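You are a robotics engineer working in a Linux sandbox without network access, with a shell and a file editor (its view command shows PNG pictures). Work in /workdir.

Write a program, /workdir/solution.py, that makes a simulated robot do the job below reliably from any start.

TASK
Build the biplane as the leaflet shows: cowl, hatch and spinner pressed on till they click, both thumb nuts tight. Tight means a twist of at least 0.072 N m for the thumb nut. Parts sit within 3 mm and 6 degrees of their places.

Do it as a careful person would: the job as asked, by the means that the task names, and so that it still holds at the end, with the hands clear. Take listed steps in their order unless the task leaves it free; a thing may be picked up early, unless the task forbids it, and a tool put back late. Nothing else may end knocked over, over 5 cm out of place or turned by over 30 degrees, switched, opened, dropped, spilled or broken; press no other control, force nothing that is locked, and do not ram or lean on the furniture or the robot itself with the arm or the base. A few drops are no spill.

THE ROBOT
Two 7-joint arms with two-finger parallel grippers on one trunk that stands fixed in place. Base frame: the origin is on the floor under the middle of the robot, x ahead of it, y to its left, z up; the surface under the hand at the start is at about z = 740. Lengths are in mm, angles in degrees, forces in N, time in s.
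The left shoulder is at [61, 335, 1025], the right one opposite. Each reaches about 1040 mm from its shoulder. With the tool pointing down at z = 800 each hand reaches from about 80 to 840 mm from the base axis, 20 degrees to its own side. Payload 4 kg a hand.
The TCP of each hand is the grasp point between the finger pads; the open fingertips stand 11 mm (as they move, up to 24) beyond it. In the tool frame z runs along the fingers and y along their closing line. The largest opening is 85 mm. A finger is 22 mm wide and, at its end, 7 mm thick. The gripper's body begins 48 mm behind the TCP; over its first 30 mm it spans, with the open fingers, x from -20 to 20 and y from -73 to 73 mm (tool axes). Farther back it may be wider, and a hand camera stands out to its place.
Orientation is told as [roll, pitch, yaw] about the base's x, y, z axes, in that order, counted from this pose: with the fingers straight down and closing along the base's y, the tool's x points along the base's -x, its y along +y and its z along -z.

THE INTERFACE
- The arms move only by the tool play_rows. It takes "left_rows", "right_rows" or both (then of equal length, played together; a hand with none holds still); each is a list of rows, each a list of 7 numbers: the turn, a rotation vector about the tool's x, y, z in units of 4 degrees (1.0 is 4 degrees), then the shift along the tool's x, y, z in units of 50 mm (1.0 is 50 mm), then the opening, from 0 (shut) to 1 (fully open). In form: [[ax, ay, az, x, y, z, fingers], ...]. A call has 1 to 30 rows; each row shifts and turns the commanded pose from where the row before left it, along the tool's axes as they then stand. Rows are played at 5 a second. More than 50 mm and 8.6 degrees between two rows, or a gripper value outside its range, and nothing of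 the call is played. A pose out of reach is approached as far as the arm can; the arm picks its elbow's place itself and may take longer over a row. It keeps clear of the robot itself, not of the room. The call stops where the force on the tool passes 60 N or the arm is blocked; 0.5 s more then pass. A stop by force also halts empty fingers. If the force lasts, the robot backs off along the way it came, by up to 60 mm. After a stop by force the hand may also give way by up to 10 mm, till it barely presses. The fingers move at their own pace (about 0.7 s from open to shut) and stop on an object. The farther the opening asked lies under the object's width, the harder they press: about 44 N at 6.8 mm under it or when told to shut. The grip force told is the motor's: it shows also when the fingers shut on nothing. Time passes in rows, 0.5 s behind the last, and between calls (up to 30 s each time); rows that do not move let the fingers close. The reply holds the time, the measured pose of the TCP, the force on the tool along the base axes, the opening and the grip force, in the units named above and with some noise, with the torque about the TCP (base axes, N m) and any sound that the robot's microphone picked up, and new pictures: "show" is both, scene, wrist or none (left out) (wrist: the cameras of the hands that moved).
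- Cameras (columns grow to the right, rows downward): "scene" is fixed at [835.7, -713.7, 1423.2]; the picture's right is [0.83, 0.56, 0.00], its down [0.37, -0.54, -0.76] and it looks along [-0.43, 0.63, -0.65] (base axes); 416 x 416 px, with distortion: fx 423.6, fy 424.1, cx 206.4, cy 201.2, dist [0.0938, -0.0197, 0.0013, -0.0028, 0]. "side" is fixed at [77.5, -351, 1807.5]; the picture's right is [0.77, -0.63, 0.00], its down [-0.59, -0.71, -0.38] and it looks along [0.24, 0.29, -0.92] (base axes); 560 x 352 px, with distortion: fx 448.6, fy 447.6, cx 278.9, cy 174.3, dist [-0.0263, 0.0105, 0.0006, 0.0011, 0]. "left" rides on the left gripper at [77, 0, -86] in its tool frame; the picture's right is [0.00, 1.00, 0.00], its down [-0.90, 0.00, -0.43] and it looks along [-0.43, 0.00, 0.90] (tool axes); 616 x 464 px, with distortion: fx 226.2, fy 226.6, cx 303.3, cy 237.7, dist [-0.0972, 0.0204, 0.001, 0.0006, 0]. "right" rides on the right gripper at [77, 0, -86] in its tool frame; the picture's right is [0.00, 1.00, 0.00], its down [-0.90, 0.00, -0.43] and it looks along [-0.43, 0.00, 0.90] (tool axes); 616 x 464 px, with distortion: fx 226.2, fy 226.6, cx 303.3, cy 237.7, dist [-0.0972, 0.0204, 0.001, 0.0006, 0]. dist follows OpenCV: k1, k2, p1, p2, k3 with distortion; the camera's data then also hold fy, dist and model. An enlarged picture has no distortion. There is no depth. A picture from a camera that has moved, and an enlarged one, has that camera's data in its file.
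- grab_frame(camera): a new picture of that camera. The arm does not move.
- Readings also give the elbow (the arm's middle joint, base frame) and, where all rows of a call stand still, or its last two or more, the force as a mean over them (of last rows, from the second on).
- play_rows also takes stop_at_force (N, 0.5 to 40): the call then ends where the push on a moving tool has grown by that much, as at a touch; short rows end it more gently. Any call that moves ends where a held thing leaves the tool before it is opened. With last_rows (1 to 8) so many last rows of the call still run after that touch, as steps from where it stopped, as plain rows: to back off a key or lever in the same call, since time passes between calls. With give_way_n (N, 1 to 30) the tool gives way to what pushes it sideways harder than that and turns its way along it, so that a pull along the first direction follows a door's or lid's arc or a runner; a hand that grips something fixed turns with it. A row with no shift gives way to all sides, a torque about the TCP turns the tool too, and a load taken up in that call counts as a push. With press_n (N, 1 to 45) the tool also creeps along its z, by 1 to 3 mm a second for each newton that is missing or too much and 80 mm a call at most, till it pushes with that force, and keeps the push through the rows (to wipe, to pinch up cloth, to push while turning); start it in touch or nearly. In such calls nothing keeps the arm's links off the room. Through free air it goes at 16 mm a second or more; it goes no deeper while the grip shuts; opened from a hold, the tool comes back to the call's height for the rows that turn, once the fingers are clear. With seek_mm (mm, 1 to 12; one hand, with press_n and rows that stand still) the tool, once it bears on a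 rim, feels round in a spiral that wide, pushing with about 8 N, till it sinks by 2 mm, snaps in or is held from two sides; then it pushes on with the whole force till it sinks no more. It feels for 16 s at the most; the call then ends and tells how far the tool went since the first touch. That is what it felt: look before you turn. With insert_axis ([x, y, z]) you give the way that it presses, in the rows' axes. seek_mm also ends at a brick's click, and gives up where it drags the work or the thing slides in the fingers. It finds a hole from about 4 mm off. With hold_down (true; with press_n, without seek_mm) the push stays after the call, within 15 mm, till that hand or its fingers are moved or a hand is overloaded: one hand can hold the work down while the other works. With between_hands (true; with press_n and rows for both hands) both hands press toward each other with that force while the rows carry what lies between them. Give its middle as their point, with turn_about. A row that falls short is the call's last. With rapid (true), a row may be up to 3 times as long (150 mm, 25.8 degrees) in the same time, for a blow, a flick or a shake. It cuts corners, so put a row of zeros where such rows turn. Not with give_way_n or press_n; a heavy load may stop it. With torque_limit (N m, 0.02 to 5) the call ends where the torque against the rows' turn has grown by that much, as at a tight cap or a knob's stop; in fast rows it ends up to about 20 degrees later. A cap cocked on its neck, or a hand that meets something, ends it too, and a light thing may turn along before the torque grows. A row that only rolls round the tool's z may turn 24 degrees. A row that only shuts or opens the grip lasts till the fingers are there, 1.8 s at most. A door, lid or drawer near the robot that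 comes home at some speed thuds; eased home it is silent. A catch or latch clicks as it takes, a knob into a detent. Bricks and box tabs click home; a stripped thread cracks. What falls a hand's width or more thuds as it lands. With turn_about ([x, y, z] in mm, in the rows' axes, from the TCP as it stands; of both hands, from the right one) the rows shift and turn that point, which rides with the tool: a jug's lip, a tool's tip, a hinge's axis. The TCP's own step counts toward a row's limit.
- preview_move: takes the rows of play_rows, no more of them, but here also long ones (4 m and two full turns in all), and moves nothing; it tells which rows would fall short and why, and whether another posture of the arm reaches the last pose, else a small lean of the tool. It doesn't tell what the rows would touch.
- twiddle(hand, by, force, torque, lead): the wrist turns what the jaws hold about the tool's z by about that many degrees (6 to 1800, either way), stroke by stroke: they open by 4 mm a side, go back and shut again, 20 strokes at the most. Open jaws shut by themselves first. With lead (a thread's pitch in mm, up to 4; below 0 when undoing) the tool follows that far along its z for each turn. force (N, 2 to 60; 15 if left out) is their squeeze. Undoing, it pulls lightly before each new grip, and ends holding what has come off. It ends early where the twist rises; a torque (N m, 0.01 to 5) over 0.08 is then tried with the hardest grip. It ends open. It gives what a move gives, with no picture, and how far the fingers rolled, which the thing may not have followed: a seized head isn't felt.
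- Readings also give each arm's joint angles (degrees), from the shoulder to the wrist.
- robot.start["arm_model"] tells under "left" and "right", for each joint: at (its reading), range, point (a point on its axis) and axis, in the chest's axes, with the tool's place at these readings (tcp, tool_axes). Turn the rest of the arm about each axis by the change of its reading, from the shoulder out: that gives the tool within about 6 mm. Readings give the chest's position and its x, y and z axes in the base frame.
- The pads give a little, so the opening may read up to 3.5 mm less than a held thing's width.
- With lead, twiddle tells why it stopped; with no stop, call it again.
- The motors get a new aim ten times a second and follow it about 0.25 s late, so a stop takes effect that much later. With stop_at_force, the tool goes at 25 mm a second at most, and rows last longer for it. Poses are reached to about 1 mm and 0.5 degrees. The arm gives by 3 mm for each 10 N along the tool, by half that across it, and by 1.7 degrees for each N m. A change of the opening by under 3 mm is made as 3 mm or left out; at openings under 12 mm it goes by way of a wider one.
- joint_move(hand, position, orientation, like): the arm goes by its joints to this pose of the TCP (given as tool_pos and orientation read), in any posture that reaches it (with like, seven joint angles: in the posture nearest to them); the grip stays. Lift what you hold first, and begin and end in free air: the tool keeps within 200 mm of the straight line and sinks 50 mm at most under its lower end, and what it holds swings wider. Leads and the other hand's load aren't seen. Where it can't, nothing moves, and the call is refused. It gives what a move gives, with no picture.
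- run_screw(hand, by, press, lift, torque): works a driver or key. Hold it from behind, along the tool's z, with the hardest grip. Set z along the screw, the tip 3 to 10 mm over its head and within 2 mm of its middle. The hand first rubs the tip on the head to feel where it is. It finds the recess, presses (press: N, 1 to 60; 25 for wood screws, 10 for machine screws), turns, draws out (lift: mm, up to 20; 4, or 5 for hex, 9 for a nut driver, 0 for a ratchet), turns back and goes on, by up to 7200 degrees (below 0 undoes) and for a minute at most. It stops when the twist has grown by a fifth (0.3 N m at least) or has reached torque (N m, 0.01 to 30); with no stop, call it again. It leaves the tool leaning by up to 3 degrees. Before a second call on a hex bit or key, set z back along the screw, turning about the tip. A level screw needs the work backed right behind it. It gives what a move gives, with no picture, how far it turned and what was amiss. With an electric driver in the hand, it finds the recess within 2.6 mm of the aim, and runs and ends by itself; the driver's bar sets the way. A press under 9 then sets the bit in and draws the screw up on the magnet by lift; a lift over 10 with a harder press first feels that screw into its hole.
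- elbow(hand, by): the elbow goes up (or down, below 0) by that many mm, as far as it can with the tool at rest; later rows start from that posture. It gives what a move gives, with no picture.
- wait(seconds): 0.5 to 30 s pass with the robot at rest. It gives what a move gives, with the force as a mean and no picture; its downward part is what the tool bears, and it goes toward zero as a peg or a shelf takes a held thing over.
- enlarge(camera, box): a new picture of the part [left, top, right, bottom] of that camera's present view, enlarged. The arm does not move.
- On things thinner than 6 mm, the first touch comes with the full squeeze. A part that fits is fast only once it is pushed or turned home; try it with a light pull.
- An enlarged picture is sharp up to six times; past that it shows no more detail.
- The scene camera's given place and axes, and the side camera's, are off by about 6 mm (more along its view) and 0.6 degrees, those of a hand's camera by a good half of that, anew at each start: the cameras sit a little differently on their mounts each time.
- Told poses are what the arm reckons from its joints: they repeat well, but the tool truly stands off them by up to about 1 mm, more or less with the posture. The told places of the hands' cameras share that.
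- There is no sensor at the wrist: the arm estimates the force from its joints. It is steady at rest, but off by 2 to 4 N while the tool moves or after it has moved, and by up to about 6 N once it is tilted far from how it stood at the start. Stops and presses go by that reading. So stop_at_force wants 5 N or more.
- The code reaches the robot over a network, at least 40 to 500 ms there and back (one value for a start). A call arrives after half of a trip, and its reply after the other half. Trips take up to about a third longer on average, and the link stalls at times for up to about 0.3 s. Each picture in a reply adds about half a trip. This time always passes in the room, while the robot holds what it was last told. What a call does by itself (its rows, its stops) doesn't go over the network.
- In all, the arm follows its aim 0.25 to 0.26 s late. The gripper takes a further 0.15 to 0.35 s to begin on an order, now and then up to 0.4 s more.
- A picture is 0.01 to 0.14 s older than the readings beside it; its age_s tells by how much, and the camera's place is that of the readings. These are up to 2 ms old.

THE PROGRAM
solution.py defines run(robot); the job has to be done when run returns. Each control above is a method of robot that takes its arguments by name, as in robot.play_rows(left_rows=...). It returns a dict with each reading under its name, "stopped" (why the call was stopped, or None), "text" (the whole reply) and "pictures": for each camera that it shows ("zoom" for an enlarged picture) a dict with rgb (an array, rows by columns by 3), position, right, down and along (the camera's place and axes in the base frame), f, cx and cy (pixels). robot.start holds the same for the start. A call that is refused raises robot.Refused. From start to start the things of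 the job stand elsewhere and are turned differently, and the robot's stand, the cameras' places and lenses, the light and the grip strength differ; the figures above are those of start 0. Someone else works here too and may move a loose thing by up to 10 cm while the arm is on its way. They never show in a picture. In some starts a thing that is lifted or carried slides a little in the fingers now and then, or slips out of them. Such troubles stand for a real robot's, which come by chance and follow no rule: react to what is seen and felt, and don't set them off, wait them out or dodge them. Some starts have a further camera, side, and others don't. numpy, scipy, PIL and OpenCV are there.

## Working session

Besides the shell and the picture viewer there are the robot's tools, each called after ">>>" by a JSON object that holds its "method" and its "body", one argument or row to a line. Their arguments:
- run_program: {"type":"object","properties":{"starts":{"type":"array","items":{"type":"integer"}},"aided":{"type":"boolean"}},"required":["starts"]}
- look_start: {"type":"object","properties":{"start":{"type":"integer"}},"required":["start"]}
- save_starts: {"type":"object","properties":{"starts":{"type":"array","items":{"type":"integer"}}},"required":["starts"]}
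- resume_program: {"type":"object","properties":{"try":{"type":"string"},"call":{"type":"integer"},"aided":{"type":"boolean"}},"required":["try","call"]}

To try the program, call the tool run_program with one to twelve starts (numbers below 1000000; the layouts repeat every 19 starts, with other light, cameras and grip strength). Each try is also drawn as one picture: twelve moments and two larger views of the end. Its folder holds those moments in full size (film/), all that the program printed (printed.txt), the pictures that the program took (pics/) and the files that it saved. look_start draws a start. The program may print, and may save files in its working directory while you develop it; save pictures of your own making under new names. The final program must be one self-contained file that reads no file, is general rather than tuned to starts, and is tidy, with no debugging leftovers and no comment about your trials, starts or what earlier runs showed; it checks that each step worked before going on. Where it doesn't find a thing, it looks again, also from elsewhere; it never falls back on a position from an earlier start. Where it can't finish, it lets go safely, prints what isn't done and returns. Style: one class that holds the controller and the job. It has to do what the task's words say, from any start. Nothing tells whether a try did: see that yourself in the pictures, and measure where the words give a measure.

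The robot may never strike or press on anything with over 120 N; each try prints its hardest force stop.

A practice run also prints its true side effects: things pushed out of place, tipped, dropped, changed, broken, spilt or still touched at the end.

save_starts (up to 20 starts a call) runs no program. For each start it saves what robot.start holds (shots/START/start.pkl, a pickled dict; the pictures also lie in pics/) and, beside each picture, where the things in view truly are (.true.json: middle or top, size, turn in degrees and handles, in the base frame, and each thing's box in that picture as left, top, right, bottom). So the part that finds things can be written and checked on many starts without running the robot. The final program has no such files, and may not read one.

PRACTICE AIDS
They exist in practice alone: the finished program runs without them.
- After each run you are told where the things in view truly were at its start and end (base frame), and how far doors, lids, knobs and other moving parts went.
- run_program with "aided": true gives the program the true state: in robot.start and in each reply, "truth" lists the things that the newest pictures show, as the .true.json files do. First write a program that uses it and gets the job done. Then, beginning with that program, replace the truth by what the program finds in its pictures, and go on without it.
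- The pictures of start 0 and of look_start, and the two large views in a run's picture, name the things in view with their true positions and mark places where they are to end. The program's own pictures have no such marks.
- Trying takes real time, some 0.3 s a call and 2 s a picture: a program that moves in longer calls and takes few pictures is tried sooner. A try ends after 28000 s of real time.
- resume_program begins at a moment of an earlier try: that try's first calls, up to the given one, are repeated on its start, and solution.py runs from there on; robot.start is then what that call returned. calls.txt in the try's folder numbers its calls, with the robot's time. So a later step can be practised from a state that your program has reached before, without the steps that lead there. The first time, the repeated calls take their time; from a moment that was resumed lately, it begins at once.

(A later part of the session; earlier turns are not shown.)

```bash
cd /workdir; cat src/e_handle.py
```

```text
    # ---------------------------------------------------------------------------- taking a part

    def corners(self, name, pose):
        return apply(pose, PARTS[name].shape.corners)

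    def room(self, name, tool, width, margin):
        """By how much the fingers can open round a part of this width; 0 if the hand does not fit."""
        things = self.scene(name) + [(GROUND, self.board)]

        def fits(opening):
            return clearance(apply(tool, hand_points(min(round(opening), FULL_OPENING))), things, 3) >= margin

        return next((gap for gap in (16, 10, 6) if fits(width + gap)), 0) if fits(width) else 0

    def plans(self, name, lying, target, most_lean=62.0, facing=None):
        """The ways to take a part as it lies and bring it to a target, best first.  facing is the side of
        the hand on which its camera had best be there."""
        part = PARTS[name]
        grips = [grip._replace(cost=grip.cost + 25 * (hold is not part.holds[0]))
                 for hold in part.holds for grip in grips_on(hold)]
        tools, costs = np.array([grip.tool for grip in grips]), np.array([grip.cost for grip in grips])
        options = []
        for before, after in product(part.alike, part.alike if facing is not None else ONE_WAY):
            leans = [np.degrees(np.arccos(np.clip(-(pose @ tools)[:, 2, 2], -1, 1)))
                     for pose in (lying @ before, target @ after)]
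            cost = costs + 0.4 * sum(leans)
            if facing is not None:
                cost = cost + 10 * (1 - (target @ after @ tools)[:, :3, 0] @ facing)
            options += [(cost[i], grips[i], lying @ before, target @ after)
                        for i in np.flatnonzero((leans[0] < 62) & (leans[1] < most_lean))]
        options.sort(key=lambda option: option[0])
        rooms, offered = {}, []

        def room(tool, width, margin):
            key = (tool.round(1) + 0).tobytes(), margin
            if key not in rooms:
                rooms[key] = self.room(name, tool, width, margin)
            return rooms[key]

        for margin, least in ((2.0, 10), (0.9, 6)):
            for _, grip, pose, end in options:
                turns = np.r_[pose @ grip.tool, end @ grip.tool][:, :3]
                if any(np.abs(turns - each).max() < 0.1 for each in offered):
                    continue
                gap = room(end @ grip.tool, grip.width, 0.9) and room(pose @ grip.tool, grip.width, margin)
                if gap >= least:
                    offered.append(turns)
                    yield Plan(grip, pose, end, gap)

    def plans_to_seat(self, name, lying):
        part = PARTS[name]
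        facing = (part.holds[0].pose @ DOWN)[:3, 0]
        if is_nut(name):    # so that the other camera sees the nut between the fingers
            facing = (0, HANDS[self.nearer_hands(lying[:3, 3])[0]], 0)
        most_lean = 1 if is_nut(name) else 31 if part.click else 62
        return self.plans(name, lying, self.plane @ part.seat, most_lean, self.plane[:3, :3] @ facing)

    def free_spot(self, name, near):
        """A place on the mat with much room round it, not far from a point."""
        things = self.scene(name)
        spots = [apply(self.board, (x, y, 0)) for x in range(-100, 161, 20) for y in range(-340, 341, 20)]
        return frame(*max(spots, key=lambda spot: clearance([spot + (0, 0, 5)], things, 60 + size_of(name) / 2)
                          - 0.08 * norm(spot - near)))

    def plans_to_mat(self, name, lying):
        """The ways to lay a part down elsewhere, in the postures that bring it nearest to being mounted."""
        spot = self.free_spot(name, lying[:3, 3])
        up = lying[2, :3]

        def distance(posture):
            ready = next(self.plans_to_seat(name, spot @ posture), None) is not None
            same = min(angle_between(up, (posture @ turn)[2, :3]) for turn in PARTS[name].alike) < 20
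            return angle_between(posture[2, :3], (0, 0, 1)) + (0 if ready else 400 if same else 200)

        for posture in sorted(postures(name), key=distance):
            ways = [self.plans(name, lying, spot @ frame(yaw=yaw) @ posture) for yaw in range(0, 360, 90)]
            for plans in islice(zip_longest(*ways), 6):
                yield from filter(None, plans)

    def choose(self, name, plans):
        """The first plan that an arm can follow, with that hand and its route; None if there is none."""
        hands = self.nearer_hands(self.poses[name][:3, 3])
        while batch := list(islice(plans, 8)):
            for hand, plan in product(hands, batch):
                self.park(self.other(hand))
                grasp = plan.pose @ plan.grip.tool
                legs = self.route(hand, grasp @ frame(z=-45), [grasp], plan.target @ plan.grip.tool)
                if legs:
                    return hand, plan, legs
        return None

    def pick(self, hand, name, plan, legs):
        """Takes a part by a plan, after a last look at it from close by."""
        part, grip = PARTS[name], plan.grip
        self.opening[hand] = min(grip.width + plan.gap, FULL_OPENING)
        self.require(self.follow(hand, legs), "the arm did not get to the part")
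        self.rest(hand)
        view = self.look(hand, self.corners(name, plan.pose))
        fit = self.fit([view], name, plan.pose, (2.5, 2.5, 0.3, 0.5, 0.5, 3), frame(*apply(plan.pose, middle_of(name))))
        del self.poses[name]
        self.require(fit.score >= GOOD_FIT, f"the {name} is not where it was")
        grasp = fit.pose @ grip.tool
        self.move(hand, grasp @ frame(z=-35))
        if not self.move(hand, grasp, 4, stop_at_force=8):
            self.poses = {each: pose for each, pose in self.poses.items()
                          if each in self.mounted or PARTS[each].stand is not None}
            raise RuntimeError(f"the fingers met something on their way to the {name}")
        self.set_fingers(hand, 0)
        self.require(max(1.5, grip.width - 4) < self.width(hand) < grip.width + 4, f"the fingers missed the {name}")
        x, _, z = (inv(self.tool(hand)) @ grasp)[:3, 3]
        self.held[hand] = Load(name, frame(x, 0, z) @ inv(grip.tool), self.width(hand))
        places = [self.plane @ part.seat] + ([self.board @ part.stand] if part.way == AFT else [])
        if any(norm((fit.pose - place)[:3, 3]) < part.depth + 3 for place in places):
            self.move(hand, shifted(self.aim[hand], self.plane[:3, :3] @ part.way * -max(18, part.depth + 4)), 3)
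        self.move(hand, raised(self.aim[hand], 24), 4)

    # --------------------------------------------------------------------------- putting a part on

    def push(self, hand, goal):
        """Creeps to goal; False if it touched something on the way."""
        distance = norm(goal[:3, 3] - self.aim[hand][:3, 3])
        return self.move(hand, goal, max(1.0, distance / 29), stop_at_force=TOUCH)

    def wiggle(self, hand, way, radius):
        """Feels for the way in: with a light push, it circles and turns to and fro."""
        start, across = self.aim[hand], null_space([way])
        legs = []
        for step in range(1, 25):
            angle, size = step * np.pi / 4, max(np.sin(step * np.pi / 24), 0) ** 0.7
            shift = way * min(step, 2.5) + across @ (np.cos(angle), np.sin(angle)) * radius * size
            rocking = from_step(np.r_[0, 0, 0, way @ start[:3, :3] * np.sin(angle * 2 / 3) * size * 1.5])
            legs.append((shifted(start, shift) @ rocking, None))
        self.follow(hand, legs)

    def press(self, hand, goal, way, limit):
        """Presses on step by step until a click is heard; gives up at the limit, in N, or past the goal."""
        idle, step = self.force(hand), 2.0 if way[2] < -0.5 else 0.7
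        for _ in range(30):
            if self.clicked or (idle - self.force(hand)) @ way > limit or (self.tool(hand) - goal)[:3, 3] @ way > 4:
                break
            self.move(hand, shifted(self.aim[hand], way * step))

    def carrier(self, name):
        """The pose of the thing that takes a part, and the part's seat in that thing's frame."""
        part = PARTS[name]
        if part.onto in PARTS:
            return self.poses[part.onto], inv(PARTS[part.onto].seat) @ part.seat
        return self.plane, part.seat

    def move_plane(self, pose):
        """Takes note of where the fuselage was seen; beyond its play, the board has slid with it."""
        pose = frame(*pose[:2, 3], self.board[2, 3], heading(pose))
        slid = norm((pose - self.board)[:2, 3]) > 5
        change = pose @ inv(self.plane)
        for name in self.poses if slid else self.mounted:
            self.poses[name] = change @ self.poses[name]
        self.plane, self.board = pose, change @ self.board if slid else self.board

    def watch(self, hand, name, pose, seat=None):
        """Brings this free hand's camera to where it sees a part from the side, clear of the other hand,
        which may be about to take it from this pose to a seat; False if it cannot."""
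        other = self.other(hand)
        body = hand_shape(round(self.width(other)), None)
        busy = [(body, self.tool(other)), (PARTS[name].shape, pose)]
        if seat is not None:
            busy.append((body, seat @ inv(pose) @ self.tool(other)))
        options = []
        for swing, tilt in product((0, 25, -25), (22, 8)):
            yaw = heading(self.plane) + HANDS[hand] * (swing - 90)
            tool = self.viewpoint(hand, apply(pose, middle_of(name)), 310, yaw, tilt, 38)
            view = self.planned_view(hand, tool)
            seen, _ = self.edge_points(view, PARTS[name].shape, pose, self.in_the_way(view, name), 1)
            if clearance(apply(tool, hand_points(FULL_OPENING)), busy + self.scene()) >= 20:
                options.append((len(seen) * (1 - abs(swing) / 200) * (1 + tilt / 60), tool))
        self.opening[hand] = FULL_OPENING
        options.sort(key=lambda option: -option[0])
        return any(self.travel(hand, tool) for _, tool in options)

    def look_at_seat(self, hand, name, pose):
        """A picture of a part and of the edges that lie nearest to its seat, both lengthwise and across."""
        onto, (stood, offset) = PARTS[name].onto, self.carrier(name)
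        view = self.planned_view(hand, self.tool(hand))
        points, directions = self.edge_points(view, shape_of(onto), stood, self.in_the_way(view, onto), 1)
        order = np.argsort(norm(points - apply(offset, middle_of(name)), axis=1))
        marks = [points[order[np.abs(directions[order, axis]) > 0.8][:80]] for axis in (0, 1)]
        return self.look(hand, np.r_[self.corners(name, pose), apply(stood, np.concatenate(marks))], 6)

    def sight(self, hand, name, pose, watched):
        """Pictures of a part at or near its seat, and that seat, all as this hand's arm reckons places."""
        onto, (stood, offset) = PARTS[name].onto, self.carrier(name)
        views = [self.look_at_seat(each, name, pose) for each in (hand, self.other(hand))[:1 + watched]]
        for play in (1.5, 6):
            fits = [self.fit([view], onto, stood, (play, play, height, 0.3, 0.3, play / 3), stood @ offset)
                    for view, height in zip(views, (0.4, 0.8))]
            seen = [fit for fit in fits if fit.score >= GOOD_FIT + 0.05 and fit.doubt < 1]
            if seen:
                break
        self.require(seen, f"the {onto} is not to be seen in its place")
        stood = min(seen, key=lambda fit: max(fit.doubt, 0.6)).pose
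        if len(seen) == 2 and max(fit.doubt for fit in seen) < 0.6:
            views[1] = views[1]._replace(camera=stood @ inv(fits[1].pose) @ views[1].camera)
        if onto in PARTS:
            self.poses[onto] = stood
        else:
            self.move_plane(stood)
        return views, stood @ offset

    def measure_load(self, hand, views):
        """Finds how the part really lies in the fingers, where it may have slid or turned."""
        load, tool = self.held[hand], views[0].tool
        pads = tool @ frame(z=fingertip(load.width) - 6)
        swivel = 0.1 if is_nut(load.name) else 1      # a nut's lean is not to be seen in the dark
        fits = [self.fit(views, load.name, tool @ load.pose, (2, 0.4, 2, 0.4, 3 * swivel, 0.4), pads)]
        if fits[0].score < 0.78:
            for turn in (0, -14, 14, -30, 30):
                guess = pads @ frame(pitch=turn * swivel) @ inv(pads) @ tool @ load.pose
                fit = self.fit(views, load.name, guess, (5, 0.5, 5, 0.8, 7 * swivel, 0.8), pads)
                fits.append(fit._replace(score=fit.score - 0.04))
        best = max(fits, key=lambda fit: fit.score)
        self.require(best.score >= GOOD_FIT - 0.08, f"the {load.name} cannot be made out in the fingers")
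        self.held[hand] = load._replace(pose=inv(tool) @ best.pose)

    def carrier_gave_way(self, hand, name):
        """Whether a part has tipped the plane instead of going into its slot."""
        onto, (stood, offset) = PARTS[name].onto, self.carrier(name)
        views = [self.look_at_seat(hand, name, stood @ offset)]
        fit = self.fit(views, onto, stood, (0.6, 1.5, 0.5, 2.5, 0.3, 0.5), self.plane)
        return fit.score < GOOD_FIT or ((stood - fit.pose) @ offset)[2, 3] > 2.5

    def feed(self, hand, goal):
        """Puts the part in from just before its seat; False if it did not go home."""
        name = self.held[hand].name
        part = PARTS[name]
        way = self.plane[:3, :3] @ part.way

        def push_on():
            self.push(hand, shifted(goal, way * part.beyond))
            return (goal - self.tool(hand))[:3, 3] @ way

        for distance in (5, 2):
            self.rest(hand)
            self.move(hand, shifted(goal, -way * (part.depth + distance)), 2)
        self.rest(hand)
        self.clicked = False
        left = push_on()
        if left > part.short:
            self.wiggle(hand, way, 1.6 if left > part.depth - 3 else 0.6)
            left = push_on()
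        if part.click and left < part.short:
            self.press(hand, goal, way, part.click)
            left = (goal - self.tool(hand))[:3, 3] @ way
        self.move(hand, shifted(goal, -way * left), 5)
        if part.click:
            return self.clicked
        return left < part.short and not (part.beyond < 0 and self.carrier_gave_way(hand, name))

    NUDGES = ((0, 0), (0, 0), (1.3, 0), (-1.3, 0), (0, 1.3), (0, -1.3))

    def insert(self, hand, plan):
        """Lines the part up by both cameras and puts it in, anew and a little aside if it does not go."""
        name = self.held[hand].name
        part = PARTS[name]
        way = self.plane[:3, :3] @ part.way
        turn = inv(self.plane @ part.seat) @ plan.target
        across = null_space([way])
        lookout = shifted(plan.target @ inv(self.held[hand].pose),
                          self.plane[:3, :3] @ part.aside - way * (part.depth + 12))
        self.require(self.travel(hand, lookout), "the arm did not get to the plane")
        watched = self.watch(self.other(hand), name, lookout @ self.held[hand].pose, plan.target)
        for nudge in self.NUDGES:
            self.rest(hand)
            views, seat = self.sight(hand, name, self.tool(hand) @ self.held[hand].pose, watched)
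            self.measure_load(hand, views)
            goal = shifted(seat @ turn @ inv(self.held[hand].pose), across @ nudge)
            self.require(self.room(name, goal, self.width(hand) - 4, -2.5), f"the {name} lies askew in the fingers")
            hover = shifted(goal, -way * (part.depth + 8))
            above = raised(hover, max(0, lookout[2, 3] - hover[2, 3]))
            self.require(self.follow(hand, [(above, None), (hover, None)]), "the arm did not get to the seat")
            if self.feed(hand, goal):
                return watched
            self.move(hand, hover, 3)
            self.follow(hand, [(above, None), (lookout, None)])
        raise RuntimeError(f"the {name} does not go home")

    def release(self, hand):
        load = self.held.pop(hand)
        self.poses[load.name] = self.tool(hand) @ load.pose
        self.set_fingers(hand, load.width + np.clip(self.room(load.name, self.tool(hand), load.width, 0.5), 6, 10))

    def withdraw(self, hand):
        self.move(hand, self.aim[hand] @ frame(z=-45), 8)

    def hold_wing(self, hand, name, reach):
        """Grips a mounted wing across its chord, that far out, with the hand leaning away from the plane."""
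        side, chord = HANDS[hand], PARTS[name].holds[0].width
        self.opening[hand] = chord + 18
        for lean in (45, 52, 38):
            tool = self.poses[name] @ frame(5, side * reach, 2, -90 * side, -lean) @ DOWN
            tool = tool @ frame(z=9 - fingertip(chord))
            if self.room(name, tool, chord, 2) and self.travel(hand, tool @ frame(z=-45), [tool]):
                self.require(self.move(hand, tool, 4, stop_at_force=8), f"the fingers met the {name}")
                self.set_fingers(hand, 0)
                self.require(abs(self.width(hand) - chord) < 4, f"the fingers missed the {name}")
                return
        raise RuntimeError(f"the {hand} hand cannot get at the {name}")

    def let_go_of_wing(self, hand):
        self.set_fingers(hand, self.width(hand) + 18)
        self.withdraw(hand)

    def raise_wing(self, hand):
        """Lifts a lower wing out of its droop for a moment, so that its strut's tab finds its slot."""
        self.park(self.other(hand))
        self.hold_wing(hand, hand + " wing", 112)
        start, root = self.aim[hand], self.poses[hand + " wing"] @ frame(y=-7 * HANDS[hand], z=4)
        for roll in (2.6, 0.5):
            self.move(hand, root @ frame(roll=HANDS[hand] * roll) @ inv(root) @ start, 0.6)
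        self.let_go_of_wing(hand)

    def screw_down(self, hand):
        """Runs a nut down its stud, till the wrist has felt the full twist twice in a row.  The other hand
        keeps the plane from turning along."""
        helper, start = self.other(hand), self.aim[hand]
        self.hold_wing(helper, "upper wing", 136)
        load = self.held.pop(hand)
        self.poses[load.name] = start @ load.pose
        turned, stops = 0.0, 0
        for _ in range(14):
            self.reading = self.robot.twiddle(hand=hand, by=90 if stops else 450, force=15, torque=TIGHT, lead=PITCH)
            self.aim[hand], self.opening[hand] = self.tool(hand), load.width + 9
            turned += float(self.reading.get("fingers rolled") or 0)
            stopped = self.reading["stopped"] or ""
            stops = stops + 1 if "torque" in stopped else 0
            if stops == 2 or "nothing" in stopped:
                break
            sunk = min(turned / 360 * PITCH, THREAD)
            spin = heading(self.tool(hand) @ DOWN) - heading(start @ DOWN)
            self.move(hand, start @ frame(z=sunk, yaw=-spin), 2)
        self.let_go_of_wing(helper)
        self.require(stops == 2, f"the {load.name} does not get tight")

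    def lay_down(self, hand, target):
        """Lowers what the hand holds onto the mat, lets go and looks how it has come to lie."""
        name = self.held[hand].name
        goal = target @ inv(self.held[hand].pose)
        self.require(self.travel(hand, raised(goal, 25), [goal]), "the arm did not get to a free place")
        self.rest(hand)
        self.push(hand, raised(goal, -4))
        self.release(hand)
        self.withdraw(hand)
        del self.poses[name]
        self.examine(name, apply(target, middle_of(name)))
```

```bash
cd /workdir; cat src/f_job.py; cat dev/debug.py; cat dev/all.py dev/r3.py dev/res.sh dev/show.sh
```

```text
    # ------------------------------------------------------------------------------------ the job

    def find_plane(self):
        """Looks where the plane stands after a mishap."""
        views = list(islice(self.look_round(apply(self.plane, (50, 0, 70)), 240), 2))
        before, fits = self.plane, []
        for yaw in (0, -10, 10, -20, 20) if views else ():
            pose = before @ frame(yaw=yaw)
            for spread in ((6, 6, 1, 1, 1, 4), (2, 2, 1, 1.5, 1, 1.5)):
                self.move_plane(pose)
                fit = self.fit(views, "fuselage", self.plane, spread)
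                pose = fit.pose
            fits.append(fit)
            if fit.score > 0.75:
                break
        self.move_plane(max(fits, key=lambda fit: fit.score).pose if fits and max(fit.score for fit in fits) > GOOD_FIT
                        else before)

    def seat_error(self, hand, name, watched):
        """How far a part that has been let go is from its seat, as a pose; None if it is not seen there."""
        self.rest(hand)
        views, seat = self.sight(hand, name, self.poses[name], watched)
        seat = min((seat @ turn for turn in PARTS[name].alike), key=lambda pose: norm(pose - self.poses[name]))
        for spread in ((1.5, 1.5, 1.5, 2, 2, 2), (4, 4, 4, 6, 6, 6)):
            fit = self.fit(views, name, seat, spread, frame(*apply(seat, middle_of(name))))
            if fit.score >= GOOD_FIT:
                self.poses[name] = fit.pose
                return inv(seat) @ fit.pose
        return None

    def seat_error_from_side(self, name, hands):
        for hand in hands:
            self.park(self.other(hand))
            if self.watch(hand, name, self.poses[name]):
                error = self.seat_error(hand, name, False)
                if error is not None:
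                    return error
        del self.poses[name]
        raise RuntimeError(f"the {name} is not to be seen on the plane")

    def check_seat(self, hand, name, watched):
        """Makes sure that a part sits in its place; for the upper wing, with both struts in their slots."""
        error = self.seat_error(hand, name, watched)
        if error is None:
            error = self.seat_error_from_side(name, HANDS)
        for tries in range(4, -1, -1) if name == "upper wing" else ():
            gap, hand = max((apply(error, (0, 108 * side, 0))[2], each) for each, side in HANDS.items())
            if gap < 2.8:
                break
            self.require(tries and gap < 9, "a strut is not in its slot in the upper wing")
            self.raise_wing(hand)
            error = self.seat_error_from_side(name, (hand, self.other(hand)))
        off = norm(apply(error, middle_of(name)) - middle_of(name))
        self.require(off < 3 and turn_between(name, error, np.eye(4)) < 5, f"the {name} does not sit in its place")

    def attempt(self, name):
        """One go at a part: it is put on the plane or, if it lies badly for that, laid down better."""
        self.search()
        self.require(name in self.poses, f"the {name} is not to be found")
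        choice = self.choose(name, self.plans_to_seat(name, self.poses[name]))
        if choice is None:
            choice = self.choose(name, self.plans_to_mat(name, self.poses[name]))
            if choice is None:
                del self.poses[name]
                raise RuntimeError(f"no hand can get at the {name}")
            hand, plan, legs = choice
            self.pick(hand, name, plan, legs)
            self.lay_down(hand, plan.target)
            return
        hand, plan, legs = choice
        self.pick(hand, name, plan, legs)
        watched = self.insert(hand, plan)
        if is_nut(name):
            self.screw_down(hand)
        else:
            self.release(hand)
        self.withdraw(hand)
        self.check_seat(hand, name, watched and not is_nut(name))
        self.mounted.append(name)

    def clear_hands(self):
        """Lays down what a hand still holds, and takes both hands away from the work."""
        for hand in sorted(HANDS, key=lambda each: each in self.held):
            if hand in self.held:
                name, pose, _ = self.held[hand]
                lying = self.tool(hand) @ pose
                spot = self.free_spot(name, lying[:3, 3])
                targets = [spot @ frame(yaw=yaw) @ posture @ turn for posture in postures(name)
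                           for yaw in range(0, 360, 30) for turn in PARTS[name].alike]
                targets.sort(key=lambda target: norm((target - lying)[:3, :3]))
                fitting = (each for each in targets if self.room(name, each @ inv(pose), self.width(hand), 0))
                self.lay_down(hand, next(fitting, targets[0]))
            elif self.tool(hand)[2, 3] < self.safe_height(hand):
                self.set_fingers(hand, max(self.opening[hand], self.width(hand) + 6))
                self.withdraw(hand)
            self.park(hand)

    def mount(self, name):
        for _ in range(9):
            try:
                if self.held:
                    self.clear_hands()
                self.attempt(name)
            except (RuntimeError, self.robot.Refused) as trouble:
                print(f"{name}: {trouble}")
                if not self.held:
                    self.clear_hands()
            if name in self.mounted:
                return True
        return False

    def build(self):
        if self.find_board() and all(self.calibrate(hand) for hand in HANDS):
            for name in PARTS:
                if not self.mount(name):
                    break
            for hand in list(self.held):
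                self.release(hand)
            self.clear_hands()
        else:
            print("The board is not to be made out.")
        left = [name for name in PARTS if name not in self.mounted]
        print("Not done: " + ", ".join(left) if left else "The biplane is built.")


def run(robot):
    BiplaneBuilder(robot).build()


import pickle, time, os, traceback
def light(things): return [(next((k for k in PARTS if PARTS[k].shape is s),None) or round(2*s.bodies[0][:,1].min()),p) for s,p in things]
class Dbg(BiplaneBuilder):
    ntrouble=0; maxtrouble=7; nfit=0; save=True; quiet=False; tr=None
    def log(self,*a):
        with open('log.txt','a') as f: print(f"[{self.reading['time']:.0f}s c{self.robot.n}]",*[np.round(x,2).tolist() if isinstance(x,np.ndarray) else round(float(x),2) if isinstance(x,float) else x for x in a],file=f)
    def rel(self,pose):
        return to_step(inv(self.board)@pose).round(1)
    def play(self,hand,rows,goal,**o):
        if not o and not self.nopath and self.board is not None and len(rows)>2 and any(abs(v)>1e-6 for v in rows[0][:6]): self.check_path(hand,rows)
        ok=super().play(hand,rows,goal,**o)
        if not ok and not o: self.log('!! NOT ARRIVED',hand,to_step(inv(goal)@self.tool(hand)),self.reading['stopped'])
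        return ok
    def check_path(self,hand,rows):
        t=self.aim[hand]; o=self.other(hand); worst=(9,); pts=hand_points(round(max(self.opening[hand],self.width(hand))))
        busy=[(hand_shape(round(self.width(o)),None),self.tool(o))]
        for i,r in enumerate(rows):
            t=t@from_step(np.r_[np.array(r[3:6])*50,np.array(r[:3])*4])
            if t[2,3]<self.board[2,3]+230: worst=min(worst,(clearance(apply(t,pts),self.scene(),3),i,'hand'))
            worst=min(worst,(clearance(apply(t,pts[::5]),busy,15)-10,i,'other hand'))
            if hand in self.held and 2<i<len(rows)-3 and t[2,3]<self.board[2,3]+230: worst=min(worst,(clearance(apply(t@self.held[hand][1],surface_points(PARTS[self.held[hand][0]].shape)),self.scene(),3),i,'load'))
        if worst[0]<0.0: self.log('!! PATH',hand,*worst,'of',len(rows))
    def fit(self,views,what,guess,spread,pivot=None):
        r=super().fit(views,what,guess,spread,pivot); pv=guess if pivot is None else pivot
        if self.quiet: return r
        Dbg.nfit+=1
        self.log(f'fit{Dbg.nfit}',what,f'{r.score:.2f} doubt {r.doubt:.2f}','d',to_step(inv(pv)@r.pose@inv(guess)@pv).round(1))
        if self.save: self.draw(views,what,r.pose,f'f{Dbg.nfit:03d}_{what.replace(" ","")}',dict(guess=guess,spread=spread,pivot=pivot))
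        return r
    def overlay(self,v,what,pose):
        im=np.ascontiguousarray((255*(np.clip(v.rgb,0,255)/255)**.8).astype(np.uint8)[:,:,::-1])
        if pose is None: return im
        P,D=self.edge_points(v,shape_of(what),pose,self.in_the_way(v,what),7)
        if len(P):
            off,h=self.nearest_edges(self.edge_profiles(v,P,D,pose,pose,2)[0])
            for (a,b),o,m in zip(self.project(v,apply(pose,P)),off,h): cv2.circle(im,(int(a*16),int(b*16)),16,(255,255,0) if abs(o)<1.2 and m>7 else (255,0,255),-1,cv2.LINE_AA,4)
        return im
    def draw(self,views,what,pose,name,extra={}):
        for k,v in enumerate(views): cv2.imwrite(f'{name}_{k}.jpg',self.overlay(v,what,pose))
        pickle.dump(dict(views=[tuple(v._replace(rgb=cv2.imencode('.jpg',np.clip(v.rgb+.5,0,255).astype(np.uint8),[cv2.IMWRITE_JPEG_QUALITY,98,cv2.IMWRITE_JPEG_SAMPLING_FACTOR,cv2.IMWRITE_JPEG_SAMPLING_FACTOR_444])[1],hands=light(v.hands))) for v in views],what=what,pose=pose,state=self.state(),**extra),open(name+'.pkl','wb'))
    KEEP='aim opening told_mount mount_error board plane poses held mounted clicked'.split()
    def state(self):
        d={k:getattr(self,k) for k in self.KEEP if hasattr(self,k)}; d['held']={h:tuple(l) for h,l in self.held.items()}; return d
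    def checkpoint(self,tag):
        pickle.dump(dict(self.state(),arm_model=self.robot.start['arm_model']),open(f'state_{self.robot.n}.pkl','wb')); self.log('CHECKPOINT',tag,'call',self.robot.n,f'real {time.time()-self.t0:.0f} cpu {time.process_time():.0f}')
    t0=time.time()
    def calibrate(self,hand):
        r=super().calibrate(hand); self.log('mount',hand,r,to_step(self.mount_error[hand]),'board',to_step(self.board)); return r
    def candidates(self,view,name):
        r=super().candidates(view,name)
        if not self.quiet:
            Dbg.nfit+=1; self.log(f'cand{Dbg.nfit}',name,[apply(inv(self.board),s)[:2].round().tolist() for s in r])
            if view is not getattr(self,'lastview',None): self.draw([view],name,None,f'f{Dbg.nfit:03d}_search')
            self.lastview=view
        return r
    def recognise(self,views,name,spot):
        q=self.quiet; self.quiet=True; t=time.process_time()
        try: r=super().recognise(views,name,spot)
        finally: self.quiet=q
        if not q:
            Dbg.nfit+=1; self.log(f'rec{Dbg.nfit}',name,f'{r.score:.2f}',None if r.pose is None else self.rel(r.pose),f'{time.process_time()-t:.1f}s')
            self.draw(views,name,r.pose,f'f{Dbg.nfit:03d}_R{name.replace(" ","")}',dict(spot=spot))
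        return r
    def choose(self,name,plans):
        t=time.process_time(); r=super().choose(name,plans)
        if r: self.log('PLAN',name,r[0],'grip',to_step(r[1].grip.tool@frame(z=fingertip(r[1].grip.width))@inv(DOWN)).round(),'gap',r[1].gap,'from',self.rel(r[1].pose),'to',self.rel(r[1].target),f'{time.process_time()-t:.1f}s')
        else: self.log('NO PLAN',name,f'{time.process_time()-t:.1f}s')
        return r
    def push(self,hand,goal):
        f0=self.force(hand); r=super().push(hand,goal); self.log('push','free' if r else 'stopped','left',(goal[:3,3]-self.tool(hand)[:3,3]).round(1),'dF',(self.force(hand)-f0).round(),'w',self.width(hand)); return r
    def wiggle(self,hand,way,r):
        t=self.tool(hand); f=self.force(hand); self.nopath=True; super().wiggle(hand,way,r); self.nopath=False; self.log('wiggle',r,(self.tool(hand)-t)[:3,3].round(1),(self.force(hand)-f).round())
    nopath=False
    def watch(self,hand,*a):
        r=super().watch(hand,*a); self.log('watch',r,self.rel(self.aim[hand])[:3].round(),self.reading[hand+'_orientation']); return r
    def press(self,hand,goal,way,limit):
        self.trace=[]; self.tr=(hand,goal,way,self.force(hand)); super().press(hand,goal,way,limit); self.log('press',self.clicked,' '.join(self.trace)); self.tr=None
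    def move(self,*a,**k):
        r=super().move(*a,**k)
        if self.tr: h,g,w,f=self.tr; self.trace.append(f"{(self.tool(h)-g)[:3,3]@w:.1f}/{(f-self.force(h))@w:.0f}")
        return r
    def set_fingers(self,hand,w):
        super().set_fingers(hand,w); self.log('fingers',hand,float(w),'->',self.width(hand),self.reading[hand+'_gripper_force'])
    def release(self,hand,*a):
        n,p,_=self.held[hand]; self.log('RELEASE',n,'rel seat',to_step(inv(self.plane@PARTS[n].seat)@self.tool(hand)@p).round(1)); return super().release(hand,*a)
    def attempt(self,name):
        try: return super().attempt(name)
        except Exception as e:
            self.log('!! TROUBLE',name,repr(e)[:300]); self.tr=None
            if not isinstance(e,RuntimeError): self.log(traceback.format_exc())
            self.ntrouble+=1
            if self.ntrouble>self.maxtrouble: raise KeyError('too many troubles')
            raise
    def mount(self,name):
        self.checkpoint('before '+name); self.log('==== MOUNT',name); r=super().mount(name)
        if name in self.poses: self.log('==== DONE',name,r,'rel seat',to_step(inv(self.plane@PARTS[name].seat)@self.poses[name]).round(1))
        return r
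class Counter:
    def __init__(s,r,n=0): s._r=r; s.n=n; s.start=dict(r.start); s.Refused=r.Refused; s.lasttext=''
    def __getattr__(s,k):
        f=getattr(s._r,k)
        def g(**a):
            s.n+=1; r=f(**a); s.lasttext=r['text']
            extra={a_:str(b)[:110].split('; the commanded')[0] for a_,b in r.items() if k!='enlarge' and not any(a_.startswith(p) for p in('stopped in','stops so','left_','right_','chest','time','text','pictures','truth','left joints','right joints','left hand would','right hand would')) and b}
            if 'as much as was asked' in extra.get('stopped',''): del extra['stopped']
            if extra and k!='preview_move':
                with open('log.txt','a') as fh: print(f'   c{s.n} {k}',extra,*([r[a['hand']+x] for x in('_tool_pos','_orientation')] if k=='twiddle' else []),file=fh)
            return r
        return g
def make(robot,state=None):
    if not state:
        pickle.dump(robot.start['pictures'],open('wide.pkl','wb')); return Dbg(Counter(robot))
    st=pickle.load(open(state,'rb')); c=Counter(robot,int(state.split('_')[-1][:-4])); c.start['arm_model']=st.pop('arm_model')
    c.start['pictures']=pickle.load(open(os.path.dirname(state)+'/wide.pkl','rb')); pickle.dump(c.start['pictures'],open('wide.pkl','wb'))
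    b=Dbg(c); st['held']={h:Load(*l) for h,l in st['held'].items()}; b.__dict__.update(st); return b
def run(robot):
    b=make(robot)
    try: b.build()
    finally: b.checkpoint('end')
def run(robot):
    b=make(robot,'/workdir/runs/024_start0/state_701.pkl'); name='upper wing'; b.maxtrouble=1
    for n in ((-.6,0),(0,-.6)):
        b.NUDGES=(n,(0,0),(0,0))
        if name in b.mounted: b.mounted.remove(name)
        b.mount(name)
    b.NUDGES=BiplaneBuilder.NUDGES
    b.mount('left nut'); b.mount('right nut'); b.clear_hands(); b.find_plane()
#!/bin/bash
# usage: dev/res.sh RUN CALL part...   builds a solution that resumes there
cd /workdir; r=$1; c=$2; shift; shift; l=""; for p in "$@"; do l="$l'$p',"; done
cat > dev/r3.py <<EOT
def run(robot):
    b=make(robot,'/workdir/runs/$r/state_$c.pkl')
    for n in [$l]:
        if not b.mount(n): break
EOT
./mk.sh dev/r3.py
#!/bin/bash
# usage: dev/show.sh [run] [grep pattern]  log of a run (default newest), compacted
cd /workdir; r=${1:-$(ls -d runs/* | tail -1)}; [ -d "$r" ] || r=$(ls -d runs/$1*|head -1); echo $r; sed 's/-0\.0\b/0/g; s/\b0\.0\b/0/g; s/\([0-9]\)\.0\b/\1/g; s/, /,/g' $r/log.txt | grep -E "${2:-.}"
```

```bash
cd /workdir; cat src/c_vision.py
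```

```text
    # ------------------------------------------------------------------------------- seeing

    @staticmethod
    def camera_pose(picture):
        left, _, right = np.linalg.svd(np.c_[picture["right"], picture["down"], picture["along"]])
        pose = frame(*picture["position"])
        pose[:3, :3] = left @ right
        return pose

    def view(self, hand, picture):
        lens = (picture["f"], picture.get("fy", picture["f"]), picture["cx"], picture["cy"],
                np.array(picture.get("dist", np.zeros(5)), float))
        rgb = cv2.GaussianBlur(picture["rgb"].astype(np.float32), (0, 0), 0.7)
        camera = self.camera_pose(picture)
        hands = [(hand_shape(round(self.width(each))), self.tool(each)) for each in HANDS]
        hands += [(PARTS[name].shape, self.tool(each) @ pose) for each, (name, pose, _) in self.held.items()]
        return View(hand, rgb, camera, lens, camera @ inv(self.told_mount[hand]), self.width(hand), hands)

    def planned_view(self, hand, tool):
        """What a picture from this pose of the tool would be like, but for what it shows."""
        return self.view(hand, self.wide[hand])._replace(camera=tool @ self.told_mount[hand], tool=tool)

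    def eye(self, view):
        return view.camera @ self.mount_error[view.hand]

    def project(self, view, points):
        fx, fy, cx, cy, (k1, k2, p1, p2, k3) = view.lens
        local = apply(inv(self.eye(view)), points)
        x, y = (local[..., i] / np.maximum(local[..., 2], 1) for i in (0, 1))
        r2 = np.minimum(x * x + y * y, 4)
        gain = 1 + r2 * (k1 + r2 * (k2 + r2 * k3))
        return np.stack([fx * (x * gain + 2 * p1 * x * y + p2 * (r2 + 2 * x * x)) + cx,
                         fy * (y * gain + 2 * p2 * x * y + p1 * (r2 + 2 * y * y)) + cy], axis=-1)

    def look(self, hand, points=None, margin=10.0):
        """A picture from a hand's camera, enlarged to hold these points with a margin round them."""
        if points is not None:
            planned = self.planned_view(hand, self.tool(hand))
            around = np.asarray(points)[:, None] + box(*(-margin, margin) * 3)
            size = np.array(planned.rgb.shape[1::-1])
            pixels = np.clip(self.project(planned, around.reshape(-1, 3)), 0, size)
            per_mm = planned.lens[0] / norm(points - planned.camera[:3, 3], axis=1).min()
            share = max((np.ptp(pixels, axis=0) / size).max(), 1 / 6, per_mm / 3.5)     # the models are no finer
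            if share < 0.8:
                corner = (pixels.min(axis=0) + pixels.max(axis=0) - size * share) / 2
                corner = np.clip(corner, 0, size * (1 - share))
                limits = [int(v) for v in np.r_[corner, corner + size * share]]
                return self.view(hand, self.robot.enlarge(camera=hand, box=limits)["pictures"]["zoom"])
        return self.view(hand, self.robot.grab_frame(camera=hand)["pictures"][hand])

    def viewpoint(self, hand, target, distance, yaw, tilt=0.0, inward=8.0):
        """The tool's pose from which its camera sees target, inward degrees off the fingers' direction."""
        pose = frame(yaw=yaw, pitch=-tilt) @ DOWN
        sight = apply(frame(pitch=-inward), (0, 0, distance))
        pose[:3, 3] = target - apply(pose, self.told_mount[hand][:3, 3] + sight)
        return pose

    def scene(self, without=None):
        """The (shape, pose) of everything that is known to stand on the table, but for one part."""
        things = [(FUSELAGE, self.plane), (STANDS, self.board), (EASEL, self.board)]
        return things + [(PARTS[name].shape, pose) for name, pose in self.poses.items() if name != without]

    def in_the_way(self, view, what):
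        """What may hide a part or the fuselage in a picture."""
        return [thing for thing in self.scene() + view.hands if thing[0] is not shape_of(what)]

    def edge_points(self, view, body, pose, others, spacing):
        """Points on the edges of a shape that the picture should show, and the edges' directions."""
        edges = [body.edges]
        for cloud in body.rounds:
            pixels = self.project(view, apply(pose, cloud)).astype(np.float32)
            edges.append(line(cloud[cv2.convexHull(pixels, returnPoints=False)[:, 0]], True))
        edges = np.concatenate(edges)
        ends = self.project(view, apply(pose, edges))
        lengths = np.minimum(norm(ends[:, 1] - ends[:, 0], axis=1), 900)
        reach = np.cumsum(lengths)
        along = np.arange(spacing / 2, reach[-1], spacing)
        which = np.searchsorted(reach, along)
        directions = edges[which, 1] - edges[which, 0]
        points = edges[which, 1] - directions * ((reach[which] - along) / lengths[which])[:, None]
        world, eye = apply(pose, points), self.eye(view)
        pixels = self.project(view, world)
        keep = ((pixels > 4) & (pixels < np.array(view.rgb.shape[1::-1]) - 5)).all(axis=1)
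        keep &= (world - eye[:3, 3]) @ eye[:3, 2] > 20
        keep[keep] = ~hidden(world[keep], eye[:3, 3], [(body, pose)] + others)
        return points[keep], (directions / norm(directions, axis=1)[:, None])[keep]

    def edge_profiles(self, view, points, directions, pose, pivot, reach):
        """Across each edge point: the picture's contrast at every half pixel up to reach, and how many
        pixels the point moves that way for each of the six steps of the pose about the pivot."""
        world = apply(pose, points)
        pixels = self.project(view, world)
        slopes = np.stack([self.project(view, world + 0.01 * axis) - pixels for axis in np.eye(3)], axis=2) / 0.01
        along = np.einsum("nij,nj->ni", slopes, directions @ pose[:3, :3].T)
        along /= norm(along, axis=1)[:, None] + 1e-9
        across = along[:, ::-1] * (1, -1)
        per_mm = np.einsum("ni,nij->nj", across, slopes)
        per_radian = np.cross(world - pivot[:3, 3], per_mm)
        jacobian = np.c_[per_mm @ pivot[:3, :3], np.radians(per_radian @ pivot[:3, :3])]
        offsets = np.arange(-2 * reach - 2, 2 * reach + 3) / 2
        colours = 0
        for aside in (-1.5, 0, 1.5):
            grid = ((pixels + aside * along)[:, None] + across[:, None] * offsets[:, None]).astype(np.float32)
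            colours += cv2.remap(view.rgb, grid, None, cv2.INTER_CUBIC, borderMode=cv2.BORDER_REPLICATE) / 3
        colours = 255 * (np.maximum(colours, 0) / 255) ** 0.7
        return norm(colours[:, 4:] - colours[:, :-4], axis=2), jacobian

    @staticmethod
    def best_step(contrast, jacobian, spread):
        """The step, likely within spread, that lays most edge points on contrast."""
        random = np.random.default_rng(0)
        contrast = np.sqrt(np.minimum(contrast, 50))
        middle, width = contrast.shape[1] // 2, norm(jacobian * spread, axis=1).mean()
        steps = np.r_[np.zeros((1, 6)), random.normal(size=(1500, 6)) * spread]
        for share in (0.3, 0.2, 0.13, 0.08, 0.05, 0.03):
            smooth = gaussian_filter1d(contrast, np.clip(share * width, 1, 6), axis=1)
            columns = np.clip(np.rint(2 * steps @ jacobian.T).astype(int) + middle, 0, 2 * middle)
            merit = smooth[np.arange(len(smooth)), columns].mean(axis=1)
            merit -= 0.03 * ((steps / spread) ** 2).sum(axis=1)
            best = steps[np.argsort(-merit)[:24]]
            steps = np.r_[best, np.repeat(best, 25, axis=0) + random.normal(size=(600, 6)) * spread * share]
        return best[0]

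    @staticmethod
    def nearest_edges(contrast):
        """For each profile the place of the contrast peak near its middle, in pixels, and its height."""
        reach = contrast.shape[1] // 2
        peaks = (contrast[:, 1:-1] >= contrast[:, 2:]) & (contrast[:, 1:-1] > contrast[:, :-2])
        merit = np.sqrt(contrast[:, 1:-1]) * peaks * np.exp(-(np.arange(1 - reach, reach) / reach) ** 2)
        column = merit.argmax(axis=1) + 1
        a, b, c = (contrast[np.arange(len(column)), column + i] for i in (-1, 0, 1))
        offset = column - reach + np.clip((a - c) / 2 / np.minimum(a - 2 * b + c, -1e-6), -0.5, 0.5)
        return offset / 2, b * peaks.any(axis=1)

    def fit(self, views, what, guess, spread, pivot=None):
        """The pose of a part or of the "fuselage".  spread says how far off the guess may be:
        in mm along and degrees about the axes of the pivot, which is the guess itself if None."""
        body = shape_of(what)
        pivot = guess if pivot is None else pivot
        spread = np.array(spread, float)
        others = [self.in_the_way(view, what) for view in views]
        step, pose = np.zeros(6), guess

        def sample(spacing):
            found = [(view, *self.edge_points(view, body, pose, things, spacing))
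                     for view, things in zip(views, others)]
            return [entry for entry in found if len(entry[1])]

        def measure(samples, reach):
            centre = pivot @ frame(*step[:3])
            results = [self.edge_profiles(*entry, pose, centre, reach) for entry in samples]
            return [np.concatenate(column) for column in zip(*results)]

        for stage, reach in enumerate((None, 4, 3, 2, 2, 2)):
            if stage in (0, 1, 3):
                samples = sample(4 if stage else 8)
                if sum(len(entry[1]) for entry in samples) < 15:
                    return Fit(guess)
            if reach is None:
                reach = int(np.clip(3 * norm(measure(samples, 1)[1] * spread, axis=1).max(), 6, 80))
                step = self.best_step(*measure(samples, reach), spread)
            else:
                contrast, jacobian = measure(samples, reach)
                offset, height = self.nearest_edges(contrast)
                weight = np.clip((height - 4) / 25, 0, 1) / (1 + (3 * offset / reach) ** 2) ** 2
                per_mm = norm(jacobian[:, :3], axis=1)      # neighbouring points share the model's errors
                weight *= np.minimum(0.4 / per_mm, 1) / (0.1 + (0.15 * per_mm) ** 2)
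                information = jacobian.T @ (jacobian * weight[:, None]) + np.diag(spread ** -2.0)
                step = step + np.linalg.solve(information, jacobian.T @ (weight * offset) - step / spread ** 2)
            pose = pivot @ from_step(step) @ inv(pivot) @ guess
        shown = (np.abs(offset) < 1.2) & (height > 7)
        return Fit(pose, shown.mean(), np.sum(2 * shown - 1), np.sqrt(np.diag(inv(information))[:2].max()))

    def silhouettes(self, view, things, margin):
        """A mask of the pixels that the (shape, pose) things cover, with a margin in mm."""
        mask, eye = np.zeros(view.rgb.shape[:2], np.uint8), self.eye(view)
        for cloud in [apply(pose, cloud) for body, pose in things for cloud in body.bodies]:
            depth = (cloud - eye[:3, 3]) @ eye[:3, 2]
            if depth.min() > 5:
                hull = cv2.convexHull(self.project(view, cloud).astype(np.int32))
                cv2.fillConvexPoly(mask, hull, 1)
                cv2.polylines(mask, [hull], True, 1, int(2 + 2 * margin * view.lens[0] / depth.mean()))
        return mask

    def plan_view(self, view, pose, xs, ys):
        """The picture as it falls on the x-y plane of a pose, and where it shows that plane."""
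        grid = np.stack([*np.meshgrid(xs, ys, indexing="ij"), np.zeros((len(xs), len(ys)))], axis=-1)
        world, eye = apply(pose, grid), self.eye(view)
        pixels = self.project(view, world).astype(np.float32)
        seen = ((pixels > 1) & (pixels < np.array(view.rgb.shape[1::-1]) - 2)).all(axis=-1)
        seen &= (world - eye[:3, 3]) @ eye[:3, 2] > 0.5 * norm(world - eye[:3, 3], axis=-1)
        seen &= cv2.remap(self.silhouettes(view, view.hands, 4), pixels, None, cv2.INTER_NEAREST) == 0
        return cv2.remap(view.rgb, pixels, None, cv2.INTER_LINEAR), seen

    # ------------------------------------------------------------- finding the board and cameras

    def match_board(self, views, height):
        """The board's rough pose, from the pattern of its yellow wings, and how well that matches."""
        cell, span = 5.0, np.arange(-500, 500.1, 5.0)
        xs, ys = np.arange(-200, 1300, cell), np.arange(-1000, 1000, cell)
        votes = np.zeros((len(xs), len(ys)), np.float32)
        for view in views:
            rgb, seen = self.plan_view(view, frame(z=height + 18), xs, ys)
            red, green, blue = np.moveaxis(rgb + 6, -1, 0)
            votes += seen * np.where((green > 1.9 * blue) & (red > green) & (red < 1.7 * green), 1, -1)
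        wings = [apply(part.stand, part.shape.corners)[:, :2] for name, part in PARTS.items()
                 if "wing" in name or name == "tailplane"]

        def match(yaw):
            pattern = np.zeros((len(span), len(span)), np.uint8)
            for corners in wings:
                cells = (corners @ frame(yaw=yaw)[:2, :2].T - span[0]) / cell
                cv2.fillConvexPoly(pattern, cv2.convexHull(np.rint(cells[:, ::-1]).astype(np.int32)), 1)
            border = cv2.dilate(pattern, np.ones((7, 7), np.uint8)) - pattern
            merit = cv2.matchTemplate(np.sign(votes), pattern - border.astype(np.float32), cv2.TM_CCORR)
            i, j = np.unravel_index(merit.argmax(), merit.shape)
            return merit[i, j] / (pattern + border).sum(), yaw, xs[i] - span[0], ys[j] - span[0]

        rough = max(match(yaw) for yaw in range(-180, 180, 4))[1]
        merit, yaw, x, y = max(match(yaw) for yaw in rough + np.arange(-3, 3.1, 0.5))
        return frame(x, y, height, yaw), merit

    def find_board(self):
        height = MAT_HEIGHT
        views = [self.view(hand, self.wide[hand]) for hand in HANDS]
        for x in (None, 520, 380, 650):
            if x is not None:
                for hand, side in HANDS.items():
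                    self.travel(hand, frame(x, side * 220, height + 380) @ DOWN)
                views = [self.look(hand) for hand in HANDS]
            self.board, merit = self.match_board(views, height)
            self.plane = self.board
            if merit > 0.45:
                self.poses = {name: self.board @ part.stand for name, part in PARTS.items()
                              if part.stand is not None}
                return True
        return False

    def calibrate(self, hand):
        """Finds how the camera really sits on the hand, and the board's pose, from several views of
        the fuselage."""
        side = HANDS[hand]
        self.park(self.other(hand))
        sightings = []
        for yaw, tilt in ((30, 0), (120, 0), (210, 0), (120, 28), (30, 28), (90, -12), (180, 20)):
            if len(sightings) == 5:
                break
            target = apply(self.board, (30, 0, 70))
            yaw = self.bearing(hand, self.board) + side * (yaw + 20)
            if not self.travel(hand, self.viewpoint(hand, target, 260, yaw, tilt)):
                continue
            self.wait()
            view = self.look(hand, apply(self.board, box(-66, 150, -30, 30, 60, 112)), 5)
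            fit = self.fit([view], "fuselage", self.board, (5, 5, 5, 0.6, 0.6, 1.2))
            if fit.score > 0.6:
                sightings.append((view.camera, inv(self.eye(view)) @ fit.pose))
                self.solve_mount(hand, sightings)
        return len(sightings) >= 3

    def solve_mount(self, hand, sightings):
        def level(x):
            return frame(*x[6:])

        def misfit(x):
            errors = [to_step(inv(level(x)) @ camera @ from_step(x[:6]) @ seen) / (0.3, 0.3, 0.3, 0.1, 0.1, 0.1)
                      for camera, seen in sightings]
            return np.r_[np.ravel(errors), x[:6] / (4, 4, 4, 0.5, 0.5, 0.5), (x[8] - MAT_HEIGHT) / 0.4]

        start = np.r_[to_step(self.mount_error[hand]), self.board[:3, 3], heading(self.board)]
        solution = least_squares(misfit, start, loss="soft_l1", f_scale=2).x
        self.mount_error[hand] = from_step(solution[:6])
        change = level(solution) @ inv(self.board)
        self.poses = {name: change @ pose for name, pose in self.poses.items()}
        self.board = self.plane = level(solution)
```

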